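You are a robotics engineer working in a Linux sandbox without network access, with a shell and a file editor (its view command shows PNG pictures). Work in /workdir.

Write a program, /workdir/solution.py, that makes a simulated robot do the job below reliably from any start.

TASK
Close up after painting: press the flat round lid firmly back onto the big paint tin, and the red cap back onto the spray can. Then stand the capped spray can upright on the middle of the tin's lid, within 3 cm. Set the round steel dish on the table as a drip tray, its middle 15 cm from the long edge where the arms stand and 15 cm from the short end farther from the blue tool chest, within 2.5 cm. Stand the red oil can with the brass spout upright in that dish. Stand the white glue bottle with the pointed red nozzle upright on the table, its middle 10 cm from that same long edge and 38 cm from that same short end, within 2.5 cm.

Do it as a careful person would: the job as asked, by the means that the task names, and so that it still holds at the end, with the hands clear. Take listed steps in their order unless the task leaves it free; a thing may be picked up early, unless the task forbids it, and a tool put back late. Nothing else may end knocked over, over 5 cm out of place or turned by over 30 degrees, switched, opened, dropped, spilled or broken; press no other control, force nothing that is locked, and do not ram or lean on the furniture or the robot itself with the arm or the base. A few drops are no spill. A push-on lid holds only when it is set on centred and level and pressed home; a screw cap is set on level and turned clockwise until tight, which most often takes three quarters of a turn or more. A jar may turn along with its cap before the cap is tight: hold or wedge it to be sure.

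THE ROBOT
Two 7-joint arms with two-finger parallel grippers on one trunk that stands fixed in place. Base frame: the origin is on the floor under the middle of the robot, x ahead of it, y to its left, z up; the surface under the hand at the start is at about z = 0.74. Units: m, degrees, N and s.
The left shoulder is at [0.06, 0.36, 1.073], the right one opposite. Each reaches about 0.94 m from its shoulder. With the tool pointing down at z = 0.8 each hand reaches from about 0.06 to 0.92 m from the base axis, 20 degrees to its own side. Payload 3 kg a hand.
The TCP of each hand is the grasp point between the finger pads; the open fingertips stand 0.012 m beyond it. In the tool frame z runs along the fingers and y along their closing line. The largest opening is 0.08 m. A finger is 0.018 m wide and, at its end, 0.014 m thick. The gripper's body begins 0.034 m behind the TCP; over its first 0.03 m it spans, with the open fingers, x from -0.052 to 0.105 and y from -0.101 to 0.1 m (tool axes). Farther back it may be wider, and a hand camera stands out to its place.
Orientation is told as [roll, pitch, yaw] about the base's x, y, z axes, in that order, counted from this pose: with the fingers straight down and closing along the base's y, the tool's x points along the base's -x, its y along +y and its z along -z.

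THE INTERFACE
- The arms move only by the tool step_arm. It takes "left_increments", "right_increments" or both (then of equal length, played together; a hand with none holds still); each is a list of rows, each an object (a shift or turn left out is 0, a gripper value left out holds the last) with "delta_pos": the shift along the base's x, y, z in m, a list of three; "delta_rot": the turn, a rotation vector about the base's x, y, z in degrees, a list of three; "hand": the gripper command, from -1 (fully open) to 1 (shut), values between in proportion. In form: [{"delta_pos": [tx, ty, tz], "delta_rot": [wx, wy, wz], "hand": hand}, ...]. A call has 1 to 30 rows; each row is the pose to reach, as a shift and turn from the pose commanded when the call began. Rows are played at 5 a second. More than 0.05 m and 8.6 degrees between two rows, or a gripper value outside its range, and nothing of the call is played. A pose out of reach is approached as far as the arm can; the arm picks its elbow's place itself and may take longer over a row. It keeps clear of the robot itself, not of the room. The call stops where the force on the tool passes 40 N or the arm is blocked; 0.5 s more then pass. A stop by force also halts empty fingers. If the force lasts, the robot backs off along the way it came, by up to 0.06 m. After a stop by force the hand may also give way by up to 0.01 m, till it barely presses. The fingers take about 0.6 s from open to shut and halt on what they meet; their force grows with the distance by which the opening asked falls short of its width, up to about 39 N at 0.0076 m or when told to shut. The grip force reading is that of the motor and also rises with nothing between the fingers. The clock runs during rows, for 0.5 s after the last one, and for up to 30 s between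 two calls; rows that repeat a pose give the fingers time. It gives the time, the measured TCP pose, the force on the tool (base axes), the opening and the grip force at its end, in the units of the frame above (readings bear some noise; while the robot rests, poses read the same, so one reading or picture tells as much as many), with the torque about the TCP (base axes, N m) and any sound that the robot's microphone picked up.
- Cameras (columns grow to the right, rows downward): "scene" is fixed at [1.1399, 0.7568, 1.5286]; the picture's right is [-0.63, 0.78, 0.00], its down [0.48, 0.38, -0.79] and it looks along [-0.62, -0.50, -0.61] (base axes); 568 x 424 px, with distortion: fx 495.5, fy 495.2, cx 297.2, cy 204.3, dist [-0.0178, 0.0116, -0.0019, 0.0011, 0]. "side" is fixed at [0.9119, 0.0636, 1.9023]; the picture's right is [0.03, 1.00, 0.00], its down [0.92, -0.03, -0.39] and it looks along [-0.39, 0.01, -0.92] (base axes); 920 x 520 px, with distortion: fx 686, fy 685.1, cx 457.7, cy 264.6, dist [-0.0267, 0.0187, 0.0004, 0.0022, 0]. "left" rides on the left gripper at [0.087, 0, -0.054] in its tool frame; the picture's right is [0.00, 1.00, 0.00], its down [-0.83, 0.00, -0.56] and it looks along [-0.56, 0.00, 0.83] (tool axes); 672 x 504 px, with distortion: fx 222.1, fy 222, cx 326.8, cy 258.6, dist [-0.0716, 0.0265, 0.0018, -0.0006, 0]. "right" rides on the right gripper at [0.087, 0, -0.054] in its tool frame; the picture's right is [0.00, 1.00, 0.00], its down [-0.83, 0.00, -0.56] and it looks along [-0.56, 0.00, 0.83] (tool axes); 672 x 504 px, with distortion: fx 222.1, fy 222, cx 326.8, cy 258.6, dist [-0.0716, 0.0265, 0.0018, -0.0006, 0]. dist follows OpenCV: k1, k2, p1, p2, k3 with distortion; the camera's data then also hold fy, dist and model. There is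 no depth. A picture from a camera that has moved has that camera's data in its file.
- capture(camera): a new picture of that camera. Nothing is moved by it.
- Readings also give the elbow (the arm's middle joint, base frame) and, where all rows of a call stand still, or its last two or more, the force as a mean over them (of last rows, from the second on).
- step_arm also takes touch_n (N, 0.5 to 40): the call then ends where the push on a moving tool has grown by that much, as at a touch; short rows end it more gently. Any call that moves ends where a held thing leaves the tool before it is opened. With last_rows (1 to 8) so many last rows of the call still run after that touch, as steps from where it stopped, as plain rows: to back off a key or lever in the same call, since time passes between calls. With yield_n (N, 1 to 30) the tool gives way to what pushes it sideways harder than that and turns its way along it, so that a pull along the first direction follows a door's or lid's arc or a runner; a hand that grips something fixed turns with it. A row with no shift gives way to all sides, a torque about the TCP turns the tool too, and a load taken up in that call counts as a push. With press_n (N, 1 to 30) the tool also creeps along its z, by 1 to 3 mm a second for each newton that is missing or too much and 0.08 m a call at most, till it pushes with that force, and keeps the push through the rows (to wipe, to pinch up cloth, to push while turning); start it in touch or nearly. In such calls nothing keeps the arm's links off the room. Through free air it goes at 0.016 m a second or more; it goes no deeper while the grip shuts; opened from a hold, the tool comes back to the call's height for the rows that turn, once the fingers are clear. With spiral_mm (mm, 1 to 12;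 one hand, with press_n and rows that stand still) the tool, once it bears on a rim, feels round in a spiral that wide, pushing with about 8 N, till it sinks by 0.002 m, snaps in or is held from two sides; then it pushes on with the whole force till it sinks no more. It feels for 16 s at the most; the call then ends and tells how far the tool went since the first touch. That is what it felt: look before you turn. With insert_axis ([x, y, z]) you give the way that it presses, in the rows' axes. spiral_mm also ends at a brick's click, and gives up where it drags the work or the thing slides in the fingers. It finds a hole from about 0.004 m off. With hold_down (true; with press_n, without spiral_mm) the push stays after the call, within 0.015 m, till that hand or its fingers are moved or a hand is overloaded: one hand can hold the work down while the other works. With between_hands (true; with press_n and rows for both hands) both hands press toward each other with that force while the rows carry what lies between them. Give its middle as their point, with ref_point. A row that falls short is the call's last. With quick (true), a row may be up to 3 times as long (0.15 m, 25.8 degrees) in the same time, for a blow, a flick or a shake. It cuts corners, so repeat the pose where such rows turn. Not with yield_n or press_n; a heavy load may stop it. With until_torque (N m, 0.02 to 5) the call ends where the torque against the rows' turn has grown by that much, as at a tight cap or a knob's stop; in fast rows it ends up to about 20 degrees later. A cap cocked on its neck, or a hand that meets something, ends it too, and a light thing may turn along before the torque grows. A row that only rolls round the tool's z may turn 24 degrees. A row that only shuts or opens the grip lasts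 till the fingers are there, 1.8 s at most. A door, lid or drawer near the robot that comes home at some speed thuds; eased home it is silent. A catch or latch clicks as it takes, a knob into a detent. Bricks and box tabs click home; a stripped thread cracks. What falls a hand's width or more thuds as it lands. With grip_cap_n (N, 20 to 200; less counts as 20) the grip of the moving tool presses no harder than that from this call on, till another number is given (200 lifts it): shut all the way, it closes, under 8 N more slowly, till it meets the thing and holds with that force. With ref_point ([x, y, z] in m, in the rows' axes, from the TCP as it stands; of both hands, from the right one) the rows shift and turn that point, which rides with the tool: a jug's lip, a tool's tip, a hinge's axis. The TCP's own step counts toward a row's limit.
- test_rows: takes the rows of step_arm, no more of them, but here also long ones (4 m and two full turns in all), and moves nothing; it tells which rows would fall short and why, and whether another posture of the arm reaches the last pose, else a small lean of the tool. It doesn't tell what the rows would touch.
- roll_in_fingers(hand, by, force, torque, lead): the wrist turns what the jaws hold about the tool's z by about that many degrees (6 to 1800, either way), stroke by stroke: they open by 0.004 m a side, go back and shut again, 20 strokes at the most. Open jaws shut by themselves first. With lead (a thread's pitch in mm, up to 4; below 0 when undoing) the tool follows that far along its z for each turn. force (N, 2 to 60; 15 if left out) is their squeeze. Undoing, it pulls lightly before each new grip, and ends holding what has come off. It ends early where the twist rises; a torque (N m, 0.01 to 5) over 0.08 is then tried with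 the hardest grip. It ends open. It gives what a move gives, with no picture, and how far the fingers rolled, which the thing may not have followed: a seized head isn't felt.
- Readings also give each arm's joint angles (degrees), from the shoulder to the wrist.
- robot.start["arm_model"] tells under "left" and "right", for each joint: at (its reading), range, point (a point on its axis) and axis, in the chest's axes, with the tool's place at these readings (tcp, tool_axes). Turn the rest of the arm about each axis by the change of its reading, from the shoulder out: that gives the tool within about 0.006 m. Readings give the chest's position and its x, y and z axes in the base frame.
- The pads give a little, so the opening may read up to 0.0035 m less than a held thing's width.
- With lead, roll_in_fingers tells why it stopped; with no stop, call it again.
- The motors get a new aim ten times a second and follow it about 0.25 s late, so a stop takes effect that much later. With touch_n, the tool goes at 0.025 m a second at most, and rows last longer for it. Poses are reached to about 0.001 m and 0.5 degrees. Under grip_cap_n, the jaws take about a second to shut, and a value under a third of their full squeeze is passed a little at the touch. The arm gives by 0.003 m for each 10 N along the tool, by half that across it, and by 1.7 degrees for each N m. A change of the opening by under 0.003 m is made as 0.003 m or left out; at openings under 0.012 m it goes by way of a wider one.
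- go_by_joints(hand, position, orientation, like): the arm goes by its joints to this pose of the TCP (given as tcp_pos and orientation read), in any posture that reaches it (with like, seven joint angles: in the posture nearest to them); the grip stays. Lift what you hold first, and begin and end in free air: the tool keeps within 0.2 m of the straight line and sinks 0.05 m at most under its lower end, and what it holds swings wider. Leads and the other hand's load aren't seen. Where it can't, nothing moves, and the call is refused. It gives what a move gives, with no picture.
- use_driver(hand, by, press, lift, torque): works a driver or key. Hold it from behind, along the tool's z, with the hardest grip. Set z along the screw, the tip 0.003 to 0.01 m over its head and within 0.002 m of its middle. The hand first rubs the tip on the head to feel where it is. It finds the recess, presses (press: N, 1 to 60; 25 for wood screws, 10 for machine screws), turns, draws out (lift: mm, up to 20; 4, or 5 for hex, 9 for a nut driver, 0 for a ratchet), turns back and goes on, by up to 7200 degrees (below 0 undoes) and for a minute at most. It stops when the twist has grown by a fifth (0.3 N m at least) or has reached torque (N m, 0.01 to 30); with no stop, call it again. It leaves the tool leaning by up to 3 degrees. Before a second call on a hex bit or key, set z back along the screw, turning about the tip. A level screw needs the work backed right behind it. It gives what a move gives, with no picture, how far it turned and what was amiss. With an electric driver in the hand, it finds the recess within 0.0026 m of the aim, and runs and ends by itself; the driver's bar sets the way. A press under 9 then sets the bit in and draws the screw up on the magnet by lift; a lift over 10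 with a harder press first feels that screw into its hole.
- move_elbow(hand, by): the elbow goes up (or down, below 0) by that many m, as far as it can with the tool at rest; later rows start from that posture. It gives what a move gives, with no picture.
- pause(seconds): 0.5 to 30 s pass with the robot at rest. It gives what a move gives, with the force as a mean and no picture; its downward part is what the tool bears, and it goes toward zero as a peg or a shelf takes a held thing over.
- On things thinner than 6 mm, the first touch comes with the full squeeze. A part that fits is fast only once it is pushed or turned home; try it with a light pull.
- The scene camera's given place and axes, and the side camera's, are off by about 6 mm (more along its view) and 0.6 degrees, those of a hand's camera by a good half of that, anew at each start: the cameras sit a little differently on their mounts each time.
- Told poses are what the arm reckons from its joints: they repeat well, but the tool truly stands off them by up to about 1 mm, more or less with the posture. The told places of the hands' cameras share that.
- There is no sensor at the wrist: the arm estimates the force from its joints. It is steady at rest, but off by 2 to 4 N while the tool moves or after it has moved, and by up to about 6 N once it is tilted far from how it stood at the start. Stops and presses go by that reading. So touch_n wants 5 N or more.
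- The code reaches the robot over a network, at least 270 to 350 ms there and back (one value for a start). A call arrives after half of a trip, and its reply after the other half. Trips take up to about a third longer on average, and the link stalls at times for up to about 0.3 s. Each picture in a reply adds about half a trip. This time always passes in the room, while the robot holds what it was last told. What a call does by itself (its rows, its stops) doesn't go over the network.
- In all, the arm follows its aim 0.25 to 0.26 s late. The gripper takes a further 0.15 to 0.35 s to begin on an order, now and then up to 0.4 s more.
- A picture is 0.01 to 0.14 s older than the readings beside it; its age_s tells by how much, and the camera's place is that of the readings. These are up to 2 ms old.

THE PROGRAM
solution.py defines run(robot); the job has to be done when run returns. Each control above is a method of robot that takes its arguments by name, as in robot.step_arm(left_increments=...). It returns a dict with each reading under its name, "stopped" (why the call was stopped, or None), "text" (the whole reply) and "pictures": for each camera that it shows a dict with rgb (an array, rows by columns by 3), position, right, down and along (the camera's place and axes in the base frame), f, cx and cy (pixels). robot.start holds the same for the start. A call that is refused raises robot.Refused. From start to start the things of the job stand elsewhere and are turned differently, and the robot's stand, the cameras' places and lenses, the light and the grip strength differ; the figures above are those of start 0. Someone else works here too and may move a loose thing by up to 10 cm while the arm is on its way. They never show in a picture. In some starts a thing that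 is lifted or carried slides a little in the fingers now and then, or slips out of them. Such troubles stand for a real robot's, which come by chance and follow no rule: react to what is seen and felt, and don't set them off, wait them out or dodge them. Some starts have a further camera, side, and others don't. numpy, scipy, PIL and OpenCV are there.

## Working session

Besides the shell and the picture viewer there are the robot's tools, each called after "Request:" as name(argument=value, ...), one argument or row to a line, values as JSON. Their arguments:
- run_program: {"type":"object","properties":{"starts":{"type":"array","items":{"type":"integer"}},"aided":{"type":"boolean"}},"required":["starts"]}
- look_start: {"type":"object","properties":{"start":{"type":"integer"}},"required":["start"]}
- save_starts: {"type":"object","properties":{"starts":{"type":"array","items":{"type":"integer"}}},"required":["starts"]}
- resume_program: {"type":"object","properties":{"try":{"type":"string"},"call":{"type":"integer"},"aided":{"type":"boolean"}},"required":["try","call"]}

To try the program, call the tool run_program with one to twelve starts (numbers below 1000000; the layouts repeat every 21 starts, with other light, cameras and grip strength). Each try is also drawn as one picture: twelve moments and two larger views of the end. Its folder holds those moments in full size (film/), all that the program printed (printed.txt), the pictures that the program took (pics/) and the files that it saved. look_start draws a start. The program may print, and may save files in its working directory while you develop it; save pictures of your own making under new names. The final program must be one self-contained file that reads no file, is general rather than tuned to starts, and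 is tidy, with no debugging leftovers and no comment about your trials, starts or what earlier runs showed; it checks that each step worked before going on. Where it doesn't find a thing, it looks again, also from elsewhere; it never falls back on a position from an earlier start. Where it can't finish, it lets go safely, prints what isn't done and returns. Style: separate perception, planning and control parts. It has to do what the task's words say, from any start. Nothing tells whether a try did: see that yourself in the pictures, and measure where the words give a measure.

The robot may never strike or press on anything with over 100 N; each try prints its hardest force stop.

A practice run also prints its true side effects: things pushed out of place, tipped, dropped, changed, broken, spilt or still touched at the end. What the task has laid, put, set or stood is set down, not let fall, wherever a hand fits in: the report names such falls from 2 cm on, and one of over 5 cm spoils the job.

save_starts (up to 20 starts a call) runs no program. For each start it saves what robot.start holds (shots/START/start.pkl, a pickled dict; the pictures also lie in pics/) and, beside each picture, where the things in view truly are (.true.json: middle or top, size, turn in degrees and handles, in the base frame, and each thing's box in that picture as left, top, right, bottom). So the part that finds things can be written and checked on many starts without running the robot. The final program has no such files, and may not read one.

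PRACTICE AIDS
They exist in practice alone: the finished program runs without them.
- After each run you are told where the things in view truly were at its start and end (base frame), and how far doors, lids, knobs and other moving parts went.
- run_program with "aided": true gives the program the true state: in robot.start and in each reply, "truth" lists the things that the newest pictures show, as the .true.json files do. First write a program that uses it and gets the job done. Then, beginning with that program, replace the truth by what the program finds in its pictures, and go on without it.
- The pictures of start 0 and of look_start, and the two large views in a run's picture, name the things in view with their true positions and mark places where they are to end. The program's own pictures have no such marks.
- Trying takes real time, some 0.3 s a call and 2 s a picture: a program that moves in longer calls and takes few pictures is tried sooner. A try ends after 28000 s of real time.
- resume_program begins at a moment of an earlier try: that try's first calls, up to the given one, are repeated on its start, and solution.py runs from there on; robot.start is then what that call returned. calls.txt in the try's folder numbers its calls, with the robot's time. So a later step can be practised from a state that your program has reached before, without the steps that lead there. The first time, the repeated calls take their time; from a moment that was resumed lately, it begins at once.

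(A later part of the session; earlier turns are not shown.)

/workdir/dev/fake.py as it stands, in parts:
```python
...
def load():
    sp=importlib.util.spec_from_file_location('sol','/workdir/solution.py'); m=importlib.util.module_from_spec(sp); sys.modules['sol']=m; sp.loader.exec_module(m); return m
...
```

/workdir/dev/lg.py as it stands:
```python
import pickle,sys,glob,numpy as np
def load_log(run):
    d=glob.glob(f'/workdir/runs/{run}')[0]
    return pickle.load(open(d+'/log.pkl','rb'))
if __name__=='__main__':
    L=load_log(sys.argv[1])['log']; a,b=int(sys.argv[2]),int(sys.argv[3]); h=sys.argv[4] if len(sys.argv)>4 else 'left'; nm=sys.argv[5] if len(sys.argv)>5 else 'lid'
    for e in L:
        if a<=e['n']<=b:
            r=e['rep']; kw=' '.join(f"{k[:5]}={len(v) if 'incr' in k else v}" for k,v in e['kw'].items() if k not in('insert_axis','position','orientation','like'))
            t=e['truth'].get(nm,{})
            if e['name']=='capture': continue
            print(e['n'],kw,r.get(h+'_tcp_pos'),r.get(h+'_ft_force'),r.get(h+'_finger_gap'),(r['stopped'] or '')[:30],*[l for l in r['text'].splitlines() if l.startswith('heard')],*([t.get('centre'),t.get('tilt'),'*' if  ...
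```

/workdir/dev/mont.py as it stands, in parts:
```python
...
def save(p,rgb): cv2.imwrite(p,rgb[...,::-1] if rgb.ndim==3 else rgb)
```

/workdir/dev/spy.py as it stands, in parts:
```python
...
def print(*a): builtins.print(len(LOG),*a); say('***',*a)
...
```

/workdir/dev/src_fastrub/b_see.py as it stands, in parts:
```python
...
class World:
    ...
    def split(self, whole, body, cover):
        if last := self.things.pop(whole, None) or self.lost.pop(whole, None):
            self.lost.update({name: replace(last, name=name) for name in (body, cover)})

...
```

Request:
run_program(
  starts=[142,143,144,145,146,147,148,149,150,151,152,153],
)

```text
start 142: the program ran to its end; ended at 444 s after 216 calls; force stops 0; side effects: none; picture: runs/054_start142/film.png
truly, at the start (base frame, m): paint tin middle [0.6, 0.291, 0.818], turned 119.0 degrees; spray can middle [0.36, -0.028, 0.829], turned -118.0 degrees; lid middle [0.39, 0.29, 0.742], turned -90.0 degrees; steel parts dish middle [0.55, -0.36, 0.761], turned -90.0 degrees; table front strip top [0.41, 0.12, 0.74], turned -90.0 degrees; oil can middle [0.389, -0.161, 0.833], turned 173.0 degrees; parts dish top [0.55, -0.36, 0.754], turned -90.0 degrees; glue bottle middle [0.749, 0.189, 0.827], turned -106.0 degrees; red test probe middle [0.641, -0.188, 0.773], turned 155.0 degrees; lid middle [0.4, 0.13, 0.766], turned -90.0 degrees; red test lead middle [0.67, -0.187, 0.765]; wall switch toggle middle [0.623, -0.164, 0.756], turned to -26.0 degrees (shut -26.0, open 26.0); wall switch middle [0.637, -0.171, 0.756], turned -98.0 degrees; red lead plug middle [0.656, -0.222, 0.744], turned 146.0 degrees; spare lead with a bare end middle [0.706, -0.169, 0.767]; black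 test lead middle [0.664, -0.183, 0.747]
truly, at the end (base frame, m): paint tin middle [0.6, 0.291, 0.818], turned 119.0 degrees; spray can middle [0.601, 0.29, 0.99], turned -103.0 degrees; lid middle [0.6, 0.291, 0.899], turned -127.0 degrees; steel parts dish middle [0.433, -0.305, 0.761], turned -94.0 degrees; table front strip top [0.41, 0.12, 0.74], turned -90.0 degrees; oil can middle [0.461, -0.309, 0.847], turned 174.0 degrees; parts dish top [0.433, -0.305, 0.754], turned -94.0 degrees; glue bottle middle [0.385, -0.074, 0.827], turned -61.0 degrees
truly, parts that move: wall switch toggle turns from -26 (shut) to 26 (open) degrees: -26 at the start, -26 to -26 on the way, -26 at the end; multimeter dial turns from -60 (shut) to 60 (open) degrees: -60 at the start, -60 to -60 on the way, -60 at the end; chrome tape hook slides from 0 (shut) to 950 (open) mm: -0 at the start, -0 to -0 on the way, -0 at the end; large diagonal pliers handle turns from 0 (shut) to 32 (open) degrees: 0 at the start, 0 to 0 on the way, 0 at the end; chrome tape lock slides from 0 (shut) to 5 (open) mm: 0 at the start, 0 to 0 on the way, 0 at the end; socket case lid turns from 0 (shut) to 165 (open) degrees: -0 at the start, -0 to -0 on the way, -0 at the end

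start 143: the program ran to its end; ended at 427 s after 218 calls; force stops 0; side effects: none; picture: runs/054_start143/film.png
truly, at the start (base frame, m): paint tin middle [0.876, 0.362, 0.818], turned -99.0 degrees; spray can middle [0.697, 0.149, 0.829], turned 128.0 degrees; lid middle [0.59, 0.34, 0.742], turned -90.0 degrees; steel parts dish middle [0.569, -0.297, 0.761], turned -161.0 degrees; table front strip top [0.61, 0.17, 0.74], turned -90.0 degrees; oil can middle [0.676, -0.041, 0.833], turned -12.0 degrees; parts dish top [0.569, -0.297, 0.754], turned -161.0 degrees; glue bottle middle [0.814, 0.116, 0.827], turned 81.0 degrees; lid middle [0.6, 0.18, 0.766], turned -90.0 degrees; red test probe middle [0.841, -0.138, 0.773], turned 155.0 degrees; wall switch middle [0.837, -0.121, 0.756], turned -98.0 degrees; red test lead middle [0.87, -0.137, 0.765]
truly, at the end (base frame, m): paint tin middle [0.876, 0.362, 0.818], turned -99.0 degrees; spray can middle [0.878, 0.362, 0.99], turned 129.0 degrees; lid middle [0.876, 0.362, 0.899], turned -117.0 degrees; steel parts dish middle [0.632, -0.258, 0.761], turned -155.0 degrees; table front strip top [0.61, 0.17, 0.74], turned -90.0 degrees; oil can middle [0.604, -0.261, 0.847], turned 3.0 degrees; parts dish top [0.632, -0.258, 0.754], turned -155.0 degrees; glue bottle middle [0.583, -0.029, 0.827], turned 81.0 degrees
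truly, parts that move: wall switch toggle turns from -26 (shut) to 26 (open) degrees: -26 at the start, -26 to -26 on the way, -26 at the end; multimeter dial turns from -60 (shut) to 60 (open) degrees: -60 at the start, -60 to -60 on the way, -60 at the end; chrome tape hook slides from 0 (shut) to 950 (open) mm: -0 at the start, -0 to -0 on the way, -0 at the end

start 144: the program ran to its end; ended at 471 s after 241 calls; force stops 0; side effects: none; picture: runs/054_start144/film.png
truly, at the start (base frame, m): paint tin middle [0.829, 0.269, 0.818], turned -164.0 degrees; spray can middle [0.446, 0.008, 0.829], turned 48.0 degrees; lid middle [0.49, 0.29, 0.742], turned -90.0 degrees; steel parts dish middle [0.57, -0.198, 0.761], turned -161.0 degrees; table front strip top [0.51, 0.12, 0.74], turned -90.0 degrees; oil can middle [0.629, 0.018, 0.833], turned -98.0 degrees; parts dish top [0.57, -0.198, 0.754], turned -161.0 degrees; glue bottle middle [0.693, 0.201, 0.827], turned -103.0 degrees; red test probe middle [0.741, -0.188, 0.773], turned 155.0 degrees; wall switch middle [0.737, -0.171, 0.756], turned -98.0 degrees; red test lead middle [0.77, -0.187, 0.765]; black test lead middle [0.764, -0.183, 0.747]; red lead plug middle [0.756, -0.222, 0.744], turned 146.0 degrees; spare lead with a bare end middle [0.806, -0.169, 0.767]; lid middle [0.5, 0.13, 0.766], turned -90.0 degrees; black lead plug middle [0.82, -0.161, 0.744], turned 80.0 degrees
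truly, at the end (base frame, m): paint tin middle [0.829, 0.269, 0.818], turned -164.0 degrees; spray can middle [0.832, 0.267, 0.99], turned 48.0 degrees; lid middle [0.829, 0.269, 0.899], turned -125.0 degrees; steel parts dish middle [0.531, -0.304, 0.761], turned -155.0 degrees; table front strip top [0.51, 0.12, 0.74], turned -90.0 degrees; oil can middle [0.567, -0.29, 0.847], turned -158.0 degrees; parts dish top [0.531, -0.304, 0.754], turned -155.0 degrees; glue bottle middle [0.484, -0.076, 0.827], turned -104.0 degrees
truly, parts that move: multimeter dial turns from -60 (shut) to 60 (open) degrees: -60 at the start, -60 to -60 on the way, -60 at the end; wall switch toggle turns from -26 (shut) to 26 (open) degrees: -26 at the start, -26 to -26 on the way, -26 at the end; chrome tape hook slides from 0 (shut) to 950 (open) mm: -0 at the start, -0 to -0 on the way, -0 at the end
Trouble: the glue left the right hand

start 145: the program ran to its end; ended at 419 s after 209 calls; force stops 0; side effects: none; picture: runs/054_start145/film.png
truly, at the start (base frame, m): paint tin middle [0.897, 0.345, 0.818], turned 30.0 degrees; spray can middle [0.555, -0.077, 0.829], turned -58.0 degrees; lid middle [0.59, 0.34, 0.742], turned -90.0 degrees; steel parts dish middle [0.623, -0.331, 0.761], turned 1.0 degrees; table front strip top [0.61, 0.17, 0.74], turned -90.0 degrees; oil can middle [0.717, 0.005, 0.833], turned 99.0 degrees; parts dish top [0.623, -0.331, 0.754], turned 1.0 degrees; glue bottle middle [0.826, 0.145, 0.827], turned -81.0 degrees; lid middle [0.6, 0.18, 0.766], turned -90.0 degrees; red test probe middle [0.841, -0.138, 0.773], turned 155.0 degrees
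truly, at the end (base frame, m): paint tin middle [0.897, 0.345, 0.818], turned 30.0 degrees; spray can middle [0.898, 0.344, 0.99], turned -44.0 degrees; lid middle [0.897, 0.345, 0.899], turned -117.0 degrees; steel parts dish middle [0.632, -0.255, 0.761], turned 0.0 degrees; table front strip top [0.61, 0.17, 0.74], turned -90.0 degrees; oil can middle [0.605, -0.266, 0.847], turned 25.0 degrees; glue bottle middle [0.582, -0.024, 0.827], turned -81.0 degrees
truly, parts that move: wall switch toggle turns from -26 (shut) to 26 (open) degrees: -26 at the start, -26 to -26 on the way, -26 at the end; multimeter dial turns from -60 (shut) to 60 (open) degrees: -60 at the start, -60 to -60 on the way, -60 at the end

start 146: the program ran to its end; ended at 462 s after 233 calls; force stops 0; side effects: none; picture: runs/054_start146/film.png
truly, at the start (base frame, m): paint tin middle [0.728, 0.386, 0.818], turned -13.0 degrees; spray can middle [0.653, 0.181, 0.829], turned 18.0 degrees; lid middle [0.54, 0.34, 0.742], turned -90.0 degrees; steel parts dish middle [0.552, -0.326, 0.761], turned -131.0 degrees; table front strip top [0.56, 0.17, 0.74], turned -90.0 degrees; oil can middle [0.62, -0.036, 0.833], turned 167.0 degrees; parts dish top [0.552, -0.326, 0.754], turned -131.0 degrees; glue bottle middle [0.894, 0.266, 0.827], turned -141.0 degrees; red test probe middle [0.791, -0.138, 0.773], turned 155.0 degrees; red test lead middle [0.82, -0.137, 0.765]; wall switch middle [0.787, -0.121, 0.756], turned -98.0 degrees; red lead plug middle [0.806, -0.172, 0.744], turned 146.0 degrees; black test lead middle [0.814, -0.133, 0.747]; spare lead with a bare end middle [0.856, -0.119, 0.767]; black lead plug middle [0.87, -0.111, 0.744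], turned 80.0 degrees; paint scraper middle [0.927, -0.348, 0.75], turned -1.0 degrees
truly, at the end (base frame, m): paint tin middle [0.728, 0.386, 0.818], turned -13.0 degrees; spray can middle [0.73, 0.386, 0.99], turned 18.0 degrees; lid middle [0.728, 0.386, 0.899], turned -119.0 degrees; steel parts dish middle [0.582, -0.254, 0.761], turned -129.0 degrees; table front strip top [0.56, 0.17, 0.74], turned -90.0 degrees; oil can middle [0.609, -0.261, 0.847], turned 167.0 degrees; parts dish top [0.582, -0.254, 0.754], turned -129.0 degrees; glue bottle middle [0.536, -0.025, 0.827], turned -171.0 degrees
truly, parts that move: wall switch toggle turns from -26 (shut) to 26 (open) degrees: -26 at the start, -26 to -26 on the way, -26 at the end; multimeter dial turns from -60 (shut) to 60 (open) degrees: -60 at the start, -60 to -60 on the way, -60 at the end; chrome tape hook slides from 0 (shut) to 950 (open) mm: -0 at the start, -0 to -0 on the way, -0 at the end; socket case lid turns from 0 (shut) to 165 (open) degrees: -0 at the start, -0 to -0 on the way, -0 at the end

start 147: the program ran to its end; ended at 452 s after 225 calls; force stops 0; side effects: none; picture: runs/054_start147/film.png
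truly, at the start (base frame, m): paint tin middle [0.678, 0.395, 0.818], turned -28.0 degrees; spray can middle [0.437, -0.067, 0.829], turned 138.0 degrees; lid middle [0.49, 0.34, 0.742], turned -90.0 degrees; steel parts dish middle [0.587, -0.3, 0.761], turned -78.0 degrees; table front strip top [0.51, 0.17, 0.74], turned -90.0 degrees; oil can middle [0.584, -0.021, 0.833], turned -123.0 degrees; parts dish top [0.587, -0.3, 0.754], turned -78.0 degrees; glue bottle middle [0.699, 0.244, 0.827], turned -103.0 degrees; red test probe middle [0.741, -0.138, 0.773], turned 155.0 degrees; wall switch toggle middle [0.723, -0.114, 0.756], turned to -26.0 degrees (shut -26.0, open 26.0); wall switch middle [0.737, -0.121, 0.756], turned -98.0 degrees; lid middle [0.5, 0.18, 0.766], turned -90.0 degrees; red test lead middle [0.77, -0.137, 0.765]; black test lead middle [0.764, -0.133, 0.747]
truly, at the end (base frame, m): paint tin middle [0.678, 0.395, 0.818], turned -28.0 degrees; spray can middle [0.679, 0.393, 0.99], turned 138.0 degrees; lid middle [0.678, 0.395, 0.899], turned -116.0 degrees; steel parts dish middle [0.532, -0.257, 0.761], turned -77.0 degrees; table front strip top [0.51, 0.17, 0.74], turned -90.0 degrees; oil can middle [0.557, -0.244, 0.847], turned -153.0 degrees; parts dish top [0.532, -0.257, 0.754], turned -77.0 degrees; glue bottle middle [0.482, -0.025, 0.827], turned -76.0 degrees; lid middle [0.679, 0.393, 1.074], turned -90.0 degrees
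truly, parts that move: wall switch toggle turns from -26 (shut) to 26 (open) degrees: -26 at the start, -26 to -26 on the way, -26 at the end; multimeter dial turns from -60 (shut) to 60 (open) degrees: -60 at the start, -60 to -60 on the way, -60 at the end; chrome tape hook slides from 0 (shut) to 950 (open) mm: -0 at the start, -0 to -0 on the way, -0 at the end
Trouble: the glue left the right hand

start 148: the program ran to its end; ended at 427 s after 215 calls; force stops 0; side effects: none; picture: runs/054_start148/film.png
truly, at the start (base frame, m): paint tin middle [0.861, 0.369, 0.818], turned 1.0 degrees; spray can middle [0.489, 0.023, 0.829], turned 27.0 degrees; lid middle [0.54, 0.34, 0.742], turned -90.0 degrees; steel parts dish middle [0.641, -0.198, 0.761], turned 89.0 degrees; table front strip top [0.56, 0.17, 0.74], turned -90.0 degrees; oil can middle [0.713, 0.039, 0.833], turned 164.0 degrees; parts dish top [0.641, -0.198, 0.754], turned 89.0 degrees; glue bottle middle [0.853, 0.179, 0.827], turned -119.0 degrees; red test probe middle [0.791, -0.138, 0.773], turned 155.0 degrees; wall switch middle [0.787, -0.121, 0.756], turned -98.0 degrees; red test lead middle [0.82, -0.137, 0.765]; black test lead middle [0.814, -0.133, 0.747]; red lead plug middle [0.806, -0.172, 0.744], turned 146.0 degrees; spare lead with a bare end middle [0.856, -0.119, 0.767]; black lead plug middle [0.87, -0.111, 0.744], turned 80.0 degrees; lid middle [0.55, 0.18, 0.766], turned -90.0 degrees
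truly, at the end (base frame, m): paint tin middle [0.861, 0.369, 0.818], turned 1.0 degrees; spray can middle [0.862, 0.37, 0.988], turned 41.0 degrees; lid middle [0.86, 0.37, 0.897], turned -117.0 degrees; steel parts dish middle [0.584, -0.256, 0.761], turned 92.0 degrees; table front strip top [0.56, 0.17, 0.74], turned -90.0 degrees; oil can middle [0.61, -0.265, 0.847], turned 163.0 degrees; parts dish top [0.584, -0.256, 0.754], turned 92.0 degrees; glue bottle middle [0.532, -0.027, 0.827], turned -149.0 degrees
truly, parts that move: wall switch toggle turns from -26 (shut) to 26 (open) degrees: -26 at the start, -26 to -26 on the way, -26 at the end; multimeter dial turns from -60 (shut) to 60 (open) degrees: -60 at the start, -60 to -60 on the way, -60 at the end

start 149: the program ran to its end; ended at 409 s after 205 calls; force stops 0; side effects: none; picture: runs/054_start149/film.png
truly, at the start (base frame, m): paint tin middle [0.775, 0.408, 0.818], turned 99.0 degrees; spray can middle [0.591, 0.098, 0.829], turned -162.0 degrees; lid middle [0.54, 0.39, 0.742], turned -90.0 degrees; steel parts dish middle [0.61, -0.262, 0.761], turned 86.0 degrees; table front strip top [0.56, 0.22, 0.74], turned -90.0 degrees; oil can middle [0.513, -0.005, 0.833], turned -176.0 degrees; parts dish top [0.61, -0.262, 0.754], turned 86.0 degrees; glue bottle middle [0.788, 0.267, 0.827], turned 94.0 degrees; red test probe middle [0.791, -0.088, 0.773], turned 155.0 degrees; red test lead middle [0.82, -0.087, 0.765]; wall switch middle [0.787, -0.071, 0.756], turned -98.0 degrees; red lead plug middle [0.806, -0.122, 0.744], turned 146.0 degrees; black test lead middle [0.814, -0.083, 0.747]; spare lead with a bare end middle [0.856, -0.069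, 0.767]; lid middle [0.55, 0.23, 0.766], turned -90.0 degrees; black lead plug middle [0.87, -0.061, 0.744], turned 80.0 degrees
truly, at the end (base frame, m): paint tin middle [0.775, 0.408, 0.818], turned 99.0 degrees; spray can middle [0.776, 0.407, 0.99], turned -162.0 degrees; lid middle [0.775, 0.408, 0.899], turned -117.0 degrees; steel parts dish middle [0.582, -0.206, 0.761], turned 84.0 degrees; table front strip top [0.56, 0.22, 0.74], turned -90.0 degrees; oil can middle [0.609, -0.205, 0.847], turned -176.0 degrees; parts dish top [0.582, -0.206, 0.754], turned 84.0 degrees; glue bottle middle [0.531, 0.025, 0.827], turned -41.0 degrees
truly, parts that move: wall switch toggle turns from -26 (shut) to 26 (open) degrees: -26 at the start, -26 to -26 on the way, -26 at the end; multimeter dial turns from -60 (shut) to 60 (open) degrees: -60 at the start, -60 to -60 on the way, -60 at the end; chrome tape hook slides from 0 (shut) to 950 (open) mm: -0 at the start, -0 to -0 on the way, -0 at the end

start 150: the program ran to its end; ended at 497 s after 246 calls; force stops 0; side effects: none; picture: runs/054_start150/film.png
truly, at the start (base frame, m): paint tin middle [0.755, 0.416, 0.818], turned -157.0 degrees; spray can middle [0.597, -0.052, 0.829], turned 42.0 degrees; lid middle [0.54, 0.39, 0.742], turned -90.0 degrees; steel parts dish middle [0.635, -0.275, 0.761], turned -165.0 degrees; table front strip top [0.56, 0.22, 0.74], turned -90.0 degrees; oil can middle [0.66, 0.07, 0.833], turned 0.0 degrees; parts dish top [0.635, -0.275, 0.754], turned -165.0 degrees; glue bottle middle [0.758, 0.193, 0.827], turned -35.0 degrees; red test probe middle [0.791, -0.088, 0.773], turned 155.0 degrees; red test lead middle [0.82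, -0.087, 0.765]; wall switch middle [0.787, -0.071, 0.756], turned -98.0 degrees; red lead plug middle [0.806, -0.122, 0.744], turned 146.0 degrees; black test lead middle [0.814, -0.083, 0.747]; spare lead with a bare end middle [0.856, -0.069, 0.767]
truly, at the end (base frame, m): paint tin middle [0.755, 0.416, 0.818], turned -157.0 degrees; spray can middle [0.756, 0.416, 0.99], turned 42.0 degrees; lid middle [0.755, 0.416, 0.899], turned -116.0 degrees; steel parts dish middle [0.581, -0.207, 0.761], turned -165.0 degrees; table front strip top [0.56, 0.22, 0.74], turned -90.0 degrees; oil can middle [0.552, -0.214, 0.847], turned 16.0 degrees; parts dish top [0.581, -0.207, 0.754], turned -165.0 degrees; glue bottle middle [0.531, 0.024, 0.827], turned -13.0 degrees
truly, parts that move: wall switch toggle turns from -26 (shut) to 26 (open) degrees: -26 at the start, -26 to -26 on the way, -26 at the end; multimeter dial turns from -60 (shut) to 60 (open) degrees: -60 at the start, -60 to -60 on the way, -60 at the end
Trouble: the glue left the left hand

start 151: the program ran to its end; ended at 411 s after 208 calls; force stops 0; side effects: none; picture: runs/054_start151/film.png
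truly, at the start (base frame, m): paint tin middle [0.801, 0.343, 0.818], turned -16.0 degrees; spray can middle [0.489, 0.106, 0.829], turned -125.0 degrees; lid middle [0.54, 0.39, 0.742], turned -90.0 degrees; steel parts dish middle [0.516, -0.108, 0.761], turned 22.0 degrees; table front strip top [0.56, 0.22, 0.74], turned -90.0 degrees; oil can middle [0.66, 0.07, 0.833], turned 0.0 degrees; parts dish top [0.516, -0.108, 0.754], turned 22.0 degrees; glue bottle middle [0.769, 0.167, 0.827], turned -134.0 degrees; lid middle [0.55, 0.23, 0.766], turned -90.0 degrees
truly, at the end (base frame, m): paint tin middle [0.801, 0.343, 0.818], turned -16.0 degrees; spray can middle [0.803, 0.344, 0.99], turned -125.0 degrees; lid middle [0.801, 0.343, 0.899], turned -127.0 degrees; steel parts dish middle [0.582, -0.205, 0.761], turned 16.0 degrees; table front strip top [0.56, 0.22, 0.74], turned -90.0 degrees; oil can middle [0.554, -0.213, 0.847], turned 14.0 degrees; parts dish top [0.582, -0.205, 0.754], turned 16.0 degrees; glue bottle middle [0.532, 0.024, 0.827], turned -104.0 degrees
truly, parts that move: wall switch toggle turns from -26 (shut) to 26 (open) degrees: -26 at the start, -26 to -26 on the way, -26 at the end; multimeter dial turns from -60 (shut) to 60 (open) degrees: -60 at the start, -60 to -60 on the way, -60 at the end

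start 152: the program ran to its end; ended at 414 s after 206 calls; force stops 0; side effects: none; picture: runs/054_start152/film.png
truly, at the start (base frame, m): paint tin middle [0.807, 0.334, 0.818], turned -74.0 degrees; spray can middle [0.43, -0.092, 0.829], turned 71.0 degrees; lid middle [0.49, 0.34, 0.742], turned -90.0 degrees; steel parts dish middle [0.605, -0.338, 0.761], turned -110.0 degrees; table front strip top [0.51, 0.17, 0.74], turned -90.0 degrees; oil can middle [0.595, -0.036, 0.833], turned -92.0 degrees; parts dish top [0.605, -0.338, 0.754], turned -110.0 degrees; glue bottle middle [0.689, 0.009, 0.827], turned 134.0 degrees; lid middle [0.5, 0.18, 0.766], turned -90.0 degrees; red test probe middle [0.741, -0.138, 0.773], turned 155.0 degrees; wall switch middle [0.737, -0.121, 0.756], turned -98.0 degrees; red test lead middle [0.77, -0.137, 0.765]; red lead plug middle [0.756, -0.172, 0.744], turned 146.0 degrees; black test lead middle [0.764, -0.133, 0.747]; spare lead with a bare end middle [0.806, -0.119, 0.767]
truly, at the end (base frame, m): paint tin middle [0.807, 0.334, 0.818], turned -74.0 degrees; spray can middle [0.808, 0.333, 0.99], turned 102.0 degrees; lid middle [0.807, 0.334, 0.899], turned -126.0 degrees; steel parts dish middle [0.532, -0.257, 0.761], turned -107.0 degrees; table front strip top [0.51, 0.17, 0.74], turned -90.0 degrees; oil can middle [0.555, -0.244, 0.847], turned -151.0 degrees; parts dish top [0.532, -0.257, 0.754], turned -107.0 degrees; glue bottle middle [0.482, -0.027, 0.827], turned 163.0 degrees
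truly, parts that move: multimeter dial turns from -60 (shut) to 60 (open) degrees: -60 at the start, -60 to -60 on the way, -60 at the end; wall switch toggle turns from -26 (shut) to 26 (open) degrees: -26 at the start, -26 to -26 on the way, -26 at the end

start 153: the program ran to its end; ended at 416 s after 205 calls; force stops 0; side effects: none; picture: runs/054_start153/film.png
truly, at the start (base frame, m): paint tin middle [0.735, 0.397, 0.818], turned 69.0 degrees; spray can middle [0.459, 0.072, 0.829], turned -123.0 degrees; lid middle [0.49, 0.34, 0.742], turned -90.0 degrees; steel parts dish middle [0.568, -0.32, 0.761], turned -47.0 degrees; table front strip top [0.51, 0.17, 0.74], turned -90.0 degrees; oil can middle [0.483, -0.057, 0.833], turned 165.0 degrees; parts dish top [0.568, -0.32, 0.754], turned -47.0 degrees; glue bottle middle [0.893, 0.276, 0.827], turned 129.0 degrees; red test probe middle [0.741, -0.138, 0.773], turned 155.0 degrees; red test lead middle [0.77, -0.137, 0.765]; wall switch middle [0.737, -0.121, 0.756], turned -98.0 degrees; red lead plug middle [0.756, -0.172, 0.744], turned 146.0 degrees; spare lead with a bare end middle [0.806, -0.119, 0.767]; black test lead middle [0.764, -0.133, 0.747]; black lead plug middle [0.82, -0.111, 0.744], turned 80.0 degrees; lid middle [0.5, 0.18, 0.766], turned -90.0 degrees
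truly, at the end (base frame, m): paint tin middle [0.735, 0.397, 0.818], turned 69.0 degrees; spray can middle [0.738, 0.405, 0.99], turned -92.0 degrees; lid middle [0.735, 0.397, 0.899], turned -115.0 degrees; steel parts dish middle [0.531, -0.255, 0.761], turned -51.0 degrees; table front strip top [0.51, 0.17, 0.74], turned -90.0 degrees; oil can middle [0.558, -0.264, 0.847], turned 166.0 degrees; parts dish top [0.531, -0.255, 0.754], turned -51.0 degrees; glue bottle middle [0.482, -0.028, 0.827], turned 54.0 degrees
truly, parts that move: multimeter dial turns from -60 (shut) to 60 (open) degrees: -60 at the start, -60 to -60 on the way, -60 at the end; wall switch toggle turns from -26 (shut) to 26 (open) degrees: -26 at the start, -26 to -26 on the way, -26 at the end; chrome tape hook slides from 0 (shut) to 950 (open) mm: -0 at the start, -0 to -0 on the way, -0 at the end; socket case lid turns from 0 (shut) to 165 (open) degrees: -0 at the start, -0 to -0 on the way, -0 at the end
```

```bash
cd /workdir/dev; grep -n "heard\|seat_lid" ../runs/053_start137/say.txt | cut -c1-190; python3 lg.py 053_start137 70 100 left lid | cut -c1-140; python3 - <<'E'
import glob,pickle,numpy as np
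for d in sorted(glob.glob('/workdir/runs/0[2-4]*')):
    try: P=pickle.load(open(d+'/log.pkl','rb')); L=P['log']
    except Exception: continue
    if not L or 'lid' not in L[-1].get('truth',{}): continue
    t=L[-1]['truth']; z=t['lid']['centre'][2]
    if 0.89<z<0.8985:
        print(d.split('/')[-1],t['lid']['centre'],t['tin']['centre'])
        last=None
        for e in L:
            c=e['truth'].get('lid',{}).get('centre'); h=[l for l in e['rep']['text'].splitlines() if l.startswith('heard')]
            if c and c[2]>0.89 and c[2]<0.905 and (c!=last or h): print('    ',e['n'],e.get('tag'),c,h)
            last=c
E
```

```text
11:[63 146.7]     go_by_joints close_tin/press_lid/seat_lid/reach_for [] [-44.4, -0.9, 41.7, 101.3, 0.4, 79.3, -2.5] from [-65.7, -1.1, 62.7, 101.0, 0.7, 79.4, -2.7]
12:[67 152.3] close_tin/press_lid/seat_lid SIGHT {'lid': (1.72, 1.83)}
13:[67 152.3] close_tin/press_lid/seat_lid lid True [1.72, 1.72, 0.62, 1.63] [0.6684 0.4086 0.896 ] tilt 0 d [ 0.1 -0.8  0. ]
14:[70 159.0]     step_arm close_tin/press_lid/seat_lid ['heard: snap']
15:[73 167.2]     go_by_joints close_tin/press_lid/seat_lid/reach_for [] [-40.4, -0.7, 37.7, 101.2, 0.5, 79.5, -2.9] from [-40.4, -0.7, 37.7, 101.2, 0.5, 79.4, -2.8]
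16:[77 172.1] close_tin/press_lid/seat_lid SIGHT {'lid': (1.76, 1.9)}
17:[77 172.1] close_tin/press_lid/seat_lid lid True [1.86, 1.86, 1.86, 0.99] [0.6799 0.3893 0.896 ] tilt 0 d [-0.6  2.9 -0. ]
26:[106 229.1]     step_arm cap_can ['heard: snap']
70 left_=15 [0.6633, 0.4184, 0.9105] [-1.9, 0.6, 2.7] 0.0  heard: snap
71 left_=3 [0.6632, 0.4179, 0.9246] [0.0, -0.5, 0.3] 0.0 
72 left_=10 [0.6192, 0.3838, 1.1928] [0.0, -1.1, 0.2] 0.0 
73 hand=left [0.619, 0.3842, 1.1931] [0.0, -1.0, 0.3] 0.0 
74 left_=9 [0.6803, 0.3864, 0.9934] [-0.2, 0.8, 1.3] 0.0 
78 left_=5 [0.6807, 0.3863, 0.9237] [-0.3, 0.8, 1.1] 0.0 
79 left_=11 touch=6.0 [0.6808, 0.3861, 0.9106] [-1.3, 0.9, 1.6] 0.0 stopped in row 10 (left hand):
80 left_=4 [0.6809, 0.3861, 0.9105] [-5.0, 1.0, 11.1] 0.0 
81 left_=4 [0.6809, 0.3861, 0.9103] [-6.8, 0.4, 22.6] 0.0 
82 left_=3 [0.6809, 0.3861, 0.9103] [-4.8, 1.7, 27.8] 0.0 
83 left_=3 [0.6809, 0.3861, 0.9103] [-3.0, 1.0, 31.2] 0.0 
84 left_=2 [0.6809, 0.3861, 0.9102] [-3.7, 1.0, 33.3] 0.0 
85 left_=2 [0.6809, 0.3861, 0.9102] [-1.9, 0.5, 36.6] 0.0 
86 left_=6 [0.677, 0.3864, 0.9716] [-1.6, -0.2, 0.5] 0.0 
87 left_=12 [0.5775, 0.1476, 1.1929] [-0.8, -0.4, 1.5] 0.08 
88 hand=left [0.5778, 0.1478, 1.1931] [-1.0, -0.1, 1.5] 0.08 
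89 left_=12 [0.4983, 0.1799, 0.8463] [-1.1, -1.1, 2.5] 0.08 
93 left_=4 [0.5004, 0.1796, 0.8071] [-0.6, 0.4, 1.9] 0.08 
97 left_=9 touch=6.0 [0.5005, 0.1794, 0.7667] [-1.5, 0.5, 1.9] 0.08 
98 left_=1 [0.5004, 0.1796, 0.7668] [-1.4, 0.4, 1.7] 0.065 
99 left_=23 [0.5021, 0.165, 1.0071] [-0.9, 0.4, 0.8] 0.065 
100 left_=23 [0.5288, -0.0666, 0.9843] [-0.8, -0.7, 0.8] 0.065 
023_start0 [0.68, 0.394, 0.897] [0.678, 0.395, 0.818]
     48 close_tin/carry_lid/lay_lid [0.665, 0.417, 0.899] []
     58 close_tin/press_lid/seat_lid [0.666, 0.417, 0.899] []
     59 close_tin/press_lid/seat_lid [0.68, 0.395, 0.897] []
     60 close_tin/press_lid/seat_lid [0.68, 0.394, 0.897] ['heard: snap']
     90 recover/note_fall [0.68, 0.394, 0.897] ['heard: thud']
023_start6 [0.734, 0.4, 0.897] [0.735, 0.397, 0.818]
     53 close_tin/carry_lid/lay_lid/travel [0.722, 0.418, 0.904] []
     54 close_tin/carry_lid/lay_lid [0.722, 0.419, 0.9] []
     55 close_tin/carry_lid/lay_lid [0.722, 0.418, 0.899] []
     65 close_tin/press_lid/seat_lid [0.734, 0.4, 0.897] ['heard: snap']
024_start11 [0.681, 0.386, 0.897] [0.682, 0.387, 0.818]
     40 close_tin/carry_lid/lay_lid/travel [0.669, 0.409, 0.904] []
     41 close_tin/carry_lid/lay_lid [0.669, 0.409, 0.899] []
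     51 close_tin/press_lid/seat_lid [0.679, 0.39, 0.897] []
     60 close_tin/press_lid/seat_lid [0.681, 0.386, 0.897] []
     61 close_tin/press_lid/seat_lid [0.681, 0.386, 0.897] ['heard: snap']
     89 cap_can [0.681, 0.386, 0.897] ['heard: snap']
024_start13 [0.699, 0.395, 0.897] [0.699, 0.396, 0.818]
     46 close_tin/carry_lid/lay_lid/travel [0.686, 0.416, 0.904] []
     48 close_tin/carry_lid/lay_lid [0.687, 0.416, 0.9] []
     49 close_tin/carry_lid/lay_lid [0.687, 0.416, 0.899] []
     58 close_tin/press_lid/seat_lid [0.699, 0.396, 0.897] []
     59 close_tin/press_lid/seat_lid [0.699, 0.395, 0.897] ['heard: snap']
     85 cap_can [0.699, 0.395, 0.897] ['heard: snap']
025_start10 [0.78, 0.405, 0.897] [0.781, 0.405, 0.818]
     44 close_tin/carry_lid/lay_lid [0.767, 0.426, 0.9] []
     45 close_tin/carry_lid/lay_lid [0.768, 0.425, 0.899] []
     54 close_tin/press_lid/seat_lid [0.78, 0.406, 0.897] []
     55 close_tin/press_lid/seat_lid [0.78, 0.405, 0.897] ['heard: snap']
     84 cap_can [0.78, 0.405, 0.897] ['heard: snap']
025_start11 [0.681, 0.386, 0.897] [0.682, 0.387, 0.818]
     42 close_tin/carry_lid/lay_lid [0.669, 0.409, 0.9] []
     43 close_tin/carry_lid/lay_lid [0.669, 0.409, 0.899] []
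     52 close_tin/press_lid/seat_lid [0.679, 0.39, 0.897] []
     59 close_tin/press_lid/seat_lid [0.681, 0.386, 0.897] []
     60 close_tin/press_lid/seat_lid [0.681, 0.386, 0.897] ['heard: snap']
     86 cap_can [0.681, 0.386, 0.897] ['heard: snap']
025_start16 [0.601, 0.291, 0.897] [0.6, 0.291, 0.818]
     57 close_tin/carry_lid/lay_lid/travel/go [0.592, 0.312, 0.904] []
     58 close_tin/carry_lid/lay_lid [0.592, 0.312, 0.9] []
     59 close_tin/carry_lid/lay_lid [0.592, 0.312, 0.899] []
     68 close_tin/press_lid/seat_lid [0.601, 0.291, 0.897] []
     69 close_tin/press_lid/seat_lid [0.601, 0.291, 0.897] ['heard: snap']
     96 cap_can [0.601, 0.291, 0.897] ['heard: snap']
025_start19 [0.897, 0.345, 0.897] [0.897, 0.345, 0.818]
     42 close_tin/carry_lid/lay_lid [0.883, 0.367, 0.9] []
     43 close_tin/carry_lid/lay_lid [0.883, 0.367, 0.899] []
     52 close_tin/press_lid/seat_lid [0.897, 0.346, 0.897] []
     53 close_tin/press_lid/seat_lid [0.897, 0.345, 0.897] ['heard: snap']
     93 cap_can [0.897, 0.345, 0.897] ['heard: snap']
026_start19 [0.895, 0.346, 0.897] [0.897, 0.345, 0.818]
     42 close_tin/carry_lid/lay_lid [0.883, 0.368, 0.9] []
     43 close_tin/carry_lid/lay_lid [0.883, 0.368, 0.899] []
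     52 close_tin/press_lid/seat_lid [0.894, 0.348, 0.897] []
     60 close_tin/press_lid/seat_lid [0.895, 0.346, 0.897] []
     61 close_tin/press_lid/seat_lid [0.895, 0.346, 0.897] ['heard: snap']
     90 cap_can [0.895, 0.346, 0.897] ['heard: snap']
028_start13 [0.702, 0.395, 0.897] [0.699, 0.396, 0.818]
     48 close_tin/carry_lid/lay_lid [0.686, 0.417, 0.9] []
     49 close_tin/carry_lid/lay_lid [0.686, 0.416, 0.899] []
     59 close_tin/press_lid/seat_lid [0.698, 0.398, 0.897] []
     67 close_tin/press_lid/seat_lid [0.7, 0.395, 0.898] []
     68 close_tin/press_lid/seat_lid [0.701, 0.395, 0.897] []
     77 close_tin/press_lid [0.702, 0.394, 0.896] []
     81 close_tin/press_lid [0.702, 0.395, 0.897] ['heard: snap']
031_start10 [0.779, 0.407, 0.897] [0.781, 0.405, 0.818]
     51 close_tin/carry_lid/lay_lid [0.769, 0.427, 0.899] []
     62 close_tin/press_lid/seat_lid [0.778, 0.407, 0.897] ['heard: snap']
     71 close_tin/press_lid [0.779, 0.407, 0.897] []
     96 cap_can [0.779, 0.407, 0.897] ['heard: snap']
     112 bring/travel/go [0.779, 0.407, 0.897] ['heard: thud, thud']
031_start7 [0.896, 0.303, 0.897] [0.898, 0.3, 0.818]
     65 close_tin/carry_lid/lay_lid [0.886, 0.323, 0.9] []
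     66 close_tin/carry_lid/lay_lid [0.885, 0.324, 0.899] []
     76 close_tin/press_lid/seat_lid [0.896, 0.303, 0.897] []
     77 close_tin/press_lid/seat_lid [0.896, 0.304, 0.897] []
     84 close_tin/press_lid/seat_lid [0.898, 0.302, 0.897] []
     98 close_tin/press_lid [0.896, 0.303, 0.897] ['heard: snap']
     156 cap_can [0.896, 0.303, 0.897] ['heard: snap']
031_start9 [0.871, 0.32, 0.897] [0.871, 0.317, 0.818]
     52 close_tin/carry_lid/lay_lid [0.86, 0.338, 0.901] []
     53 close_tin/carry_lid/lay_lid [0.86, 0.338, 0.898] []
     62 close_tin/press_lid/seat_lid [0.86, 0.338, 0.899] []
     63 close_tin/press_lid/seat_lid [0.869, 0.322, 0.897] []
     64 close_tin/press_lid/seat_lid [0.87, 0.322, 0.897] []
     70 close_tin/press_lid/seat_lid [0.869, 0.322, 0.899] []
     71 close_tin/press_lid/seat_lid [0.872, 0.319, 0.897] []
     83 close_tin/press_lid [0.873, 0.319, 0.897] []
     85 close_tin/press_lid [0.871, 0.32, 0.897] ['heard: snap']
     96 cap_can/bring/travel/go [0.871, 0.32, 0.897] ['heard: thud']
     122 cap_can [0.871, 0.32, 0.897] ['heard: snap']
032_start77 [0.68, 0.36, 0.897] [0.682, 0.358, 0.818]
     49 close_tin/carry_lid/lay_lid [0.669, 0.381, 0.899] []
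     60 close_tin/press_lid/seat_lid [0.68, 0.36, 0.897] ['heard: snap']
     94 cap_can [0.68, 0.36, 0.897] ['heard: snap']
036_start105 [0.676, 0.398, 0.897] [0.678, 0.395, 0.818]
     55 close_tin/carry_lid/lay_lid [0.666, 0.416, 0.9] []
     56 close_tin/carry_lid/lay_lid [0.666, 0.416, 0.899] []
     66 close_tin/press_lid/seat_lid [0.676, 0.398, 0.897] ['heard: snap']
     101 cap_can [0.676, 0.398, 0.897] ['heard: snap']
036_start94 [0.779, 0.408, 0.897] [0.781, 0.405, 0.818]
     64 close_tin/carry_lid/lay_lid [0.769, 0.427, 0.9] []
     65 close_tin/carry_lid/lay_lid [0.769, 0.426, 0.899] []
     74 close_tin/press_lid/seat_lid [0.769, 0.427, 0.899] []
     75 close_tin/press_lid/seat_lid [0.779, 0.408, 0.897] ['heard: snap']
     107 cap_can [0.779, 0.408, 0.897] ['heard: snap']
     123 bring/travel/go [0.779, 0.408, 0.897] ['heard: pop']
036_start96 [0.809, 0.317, 0.897] [0.811, 0.315, 0.818]
     65 close_tin/carry_lid/lay_lid [0.801, 0.338, 0.9] []
     66 close_tin/carry_lid/lay_lid [0.801, 0.338, 0.899] []
     76 close_tin/press_lid/seat_lid [0.809, 0.317, 0.897] ['heard: snap']
     111 cap_can [0.809, 0.317, 0.897] ['heard: snap']
039_start107 [0.774, 0.411, 0.897] [0.775, 0.408, 0.818]
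     62 close_tin/carry_lid/lay_lid [0.762, 0.43, 0.9] []
     63 close_tin/carry_lid/lay_lid [0.762, 0.43, 0.899] []
     73 close_tin/press_lid/seat_lid [0.774, 0.412, 0.897] []
     74 close_tin/press_lid/seat_lid [0.773, 0.412, 0.897] []
     81 close_tin/press_lid/seat_lid [0.775, 0.41, 0.897] []
     92 close_tin/press_lid [0.775, 0.411, 0.897] []
     93 close_tin/press_lid [0.776, 0.411, 0.897] []
     95 close_tin/press_lid [0.774, 0.411, 0.897] ['heard: snap']
     115 cap_can [0.774, 0.411, 0.897] ['heard: snap']
039_start109 [0.799, 0.345, 0.897] [0.801, 0.343, 0.818]
     56 close_tin/carry_lid/lay_lid [0.792, 0.366, 0.9] []
     57 close_tin/carry_lid/lay_lid [0.792, 0.366, 0.899] []
     67 close_tin/press_lid/seat_lid [0.799, 0.345, 0.897] ['heard: snap']
     99 cap_can [0.799, 0.345, 0.897] ['heard: snap']
039_start110 [0.806, 0.337, 0.897] [0.807, 0.334, 0.818]
     53 close_tin/carry_lid/lay_lid/travel/go [0.8, 0.357, 0.904] []
     54 close_tin/carry_lid/lay_lid [0.799, 0.357, 0.899] []
     55 close_tin/carry_lid/lay_lid [0.8, 0.357, 0.898] []
     64 close_tin/press_lid/seat_lid [0.8, 0.357, 0.899] []
     65 close_tin/press_lid/seat_lid [0.806, 0.337, 0.897] ['heard: snap']
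     99 cap_can/bring [0.806, 0.337, 0.897] ['heard: snap']
039_start117 [0.81, 0.317, 0.897] [0.811, 0.315, 0.818]
     65 close_tin/carry_lid/lay_lid [0.802, 0.339, 0.899] []
     66 close_tin/carry_lid/lay_lid [0.801, 0.339, 0.899] []
     76 close_tin/press_lid/seat_lid [0.81, 0.317, 0.897] ['heard: snap']
     111 cap_can [0.81, 0.317, 0.897] ['heard: snap']
```

```bash
cd /workdir/runs; python3 - <<'E'
from PIL import Image,ImageDraw
import glob
W=Image.new('RGB',(1920,1200))
for i,s in enumerate(range(142,154)):
    f=sorted(glob.glob(f'054_start{s}/pics/*_scene.png'))[-1]
    im=Image.open(f).convert('RGB').resize((480,400)); ImageDraw.Draw(im).text((5,5),str(s),fill=(255,255,0))
    W.paste(im,(480*(i%4),400*(i//4)))
W.save('/tmp/v.png')
E
```

```text
(no output)
```

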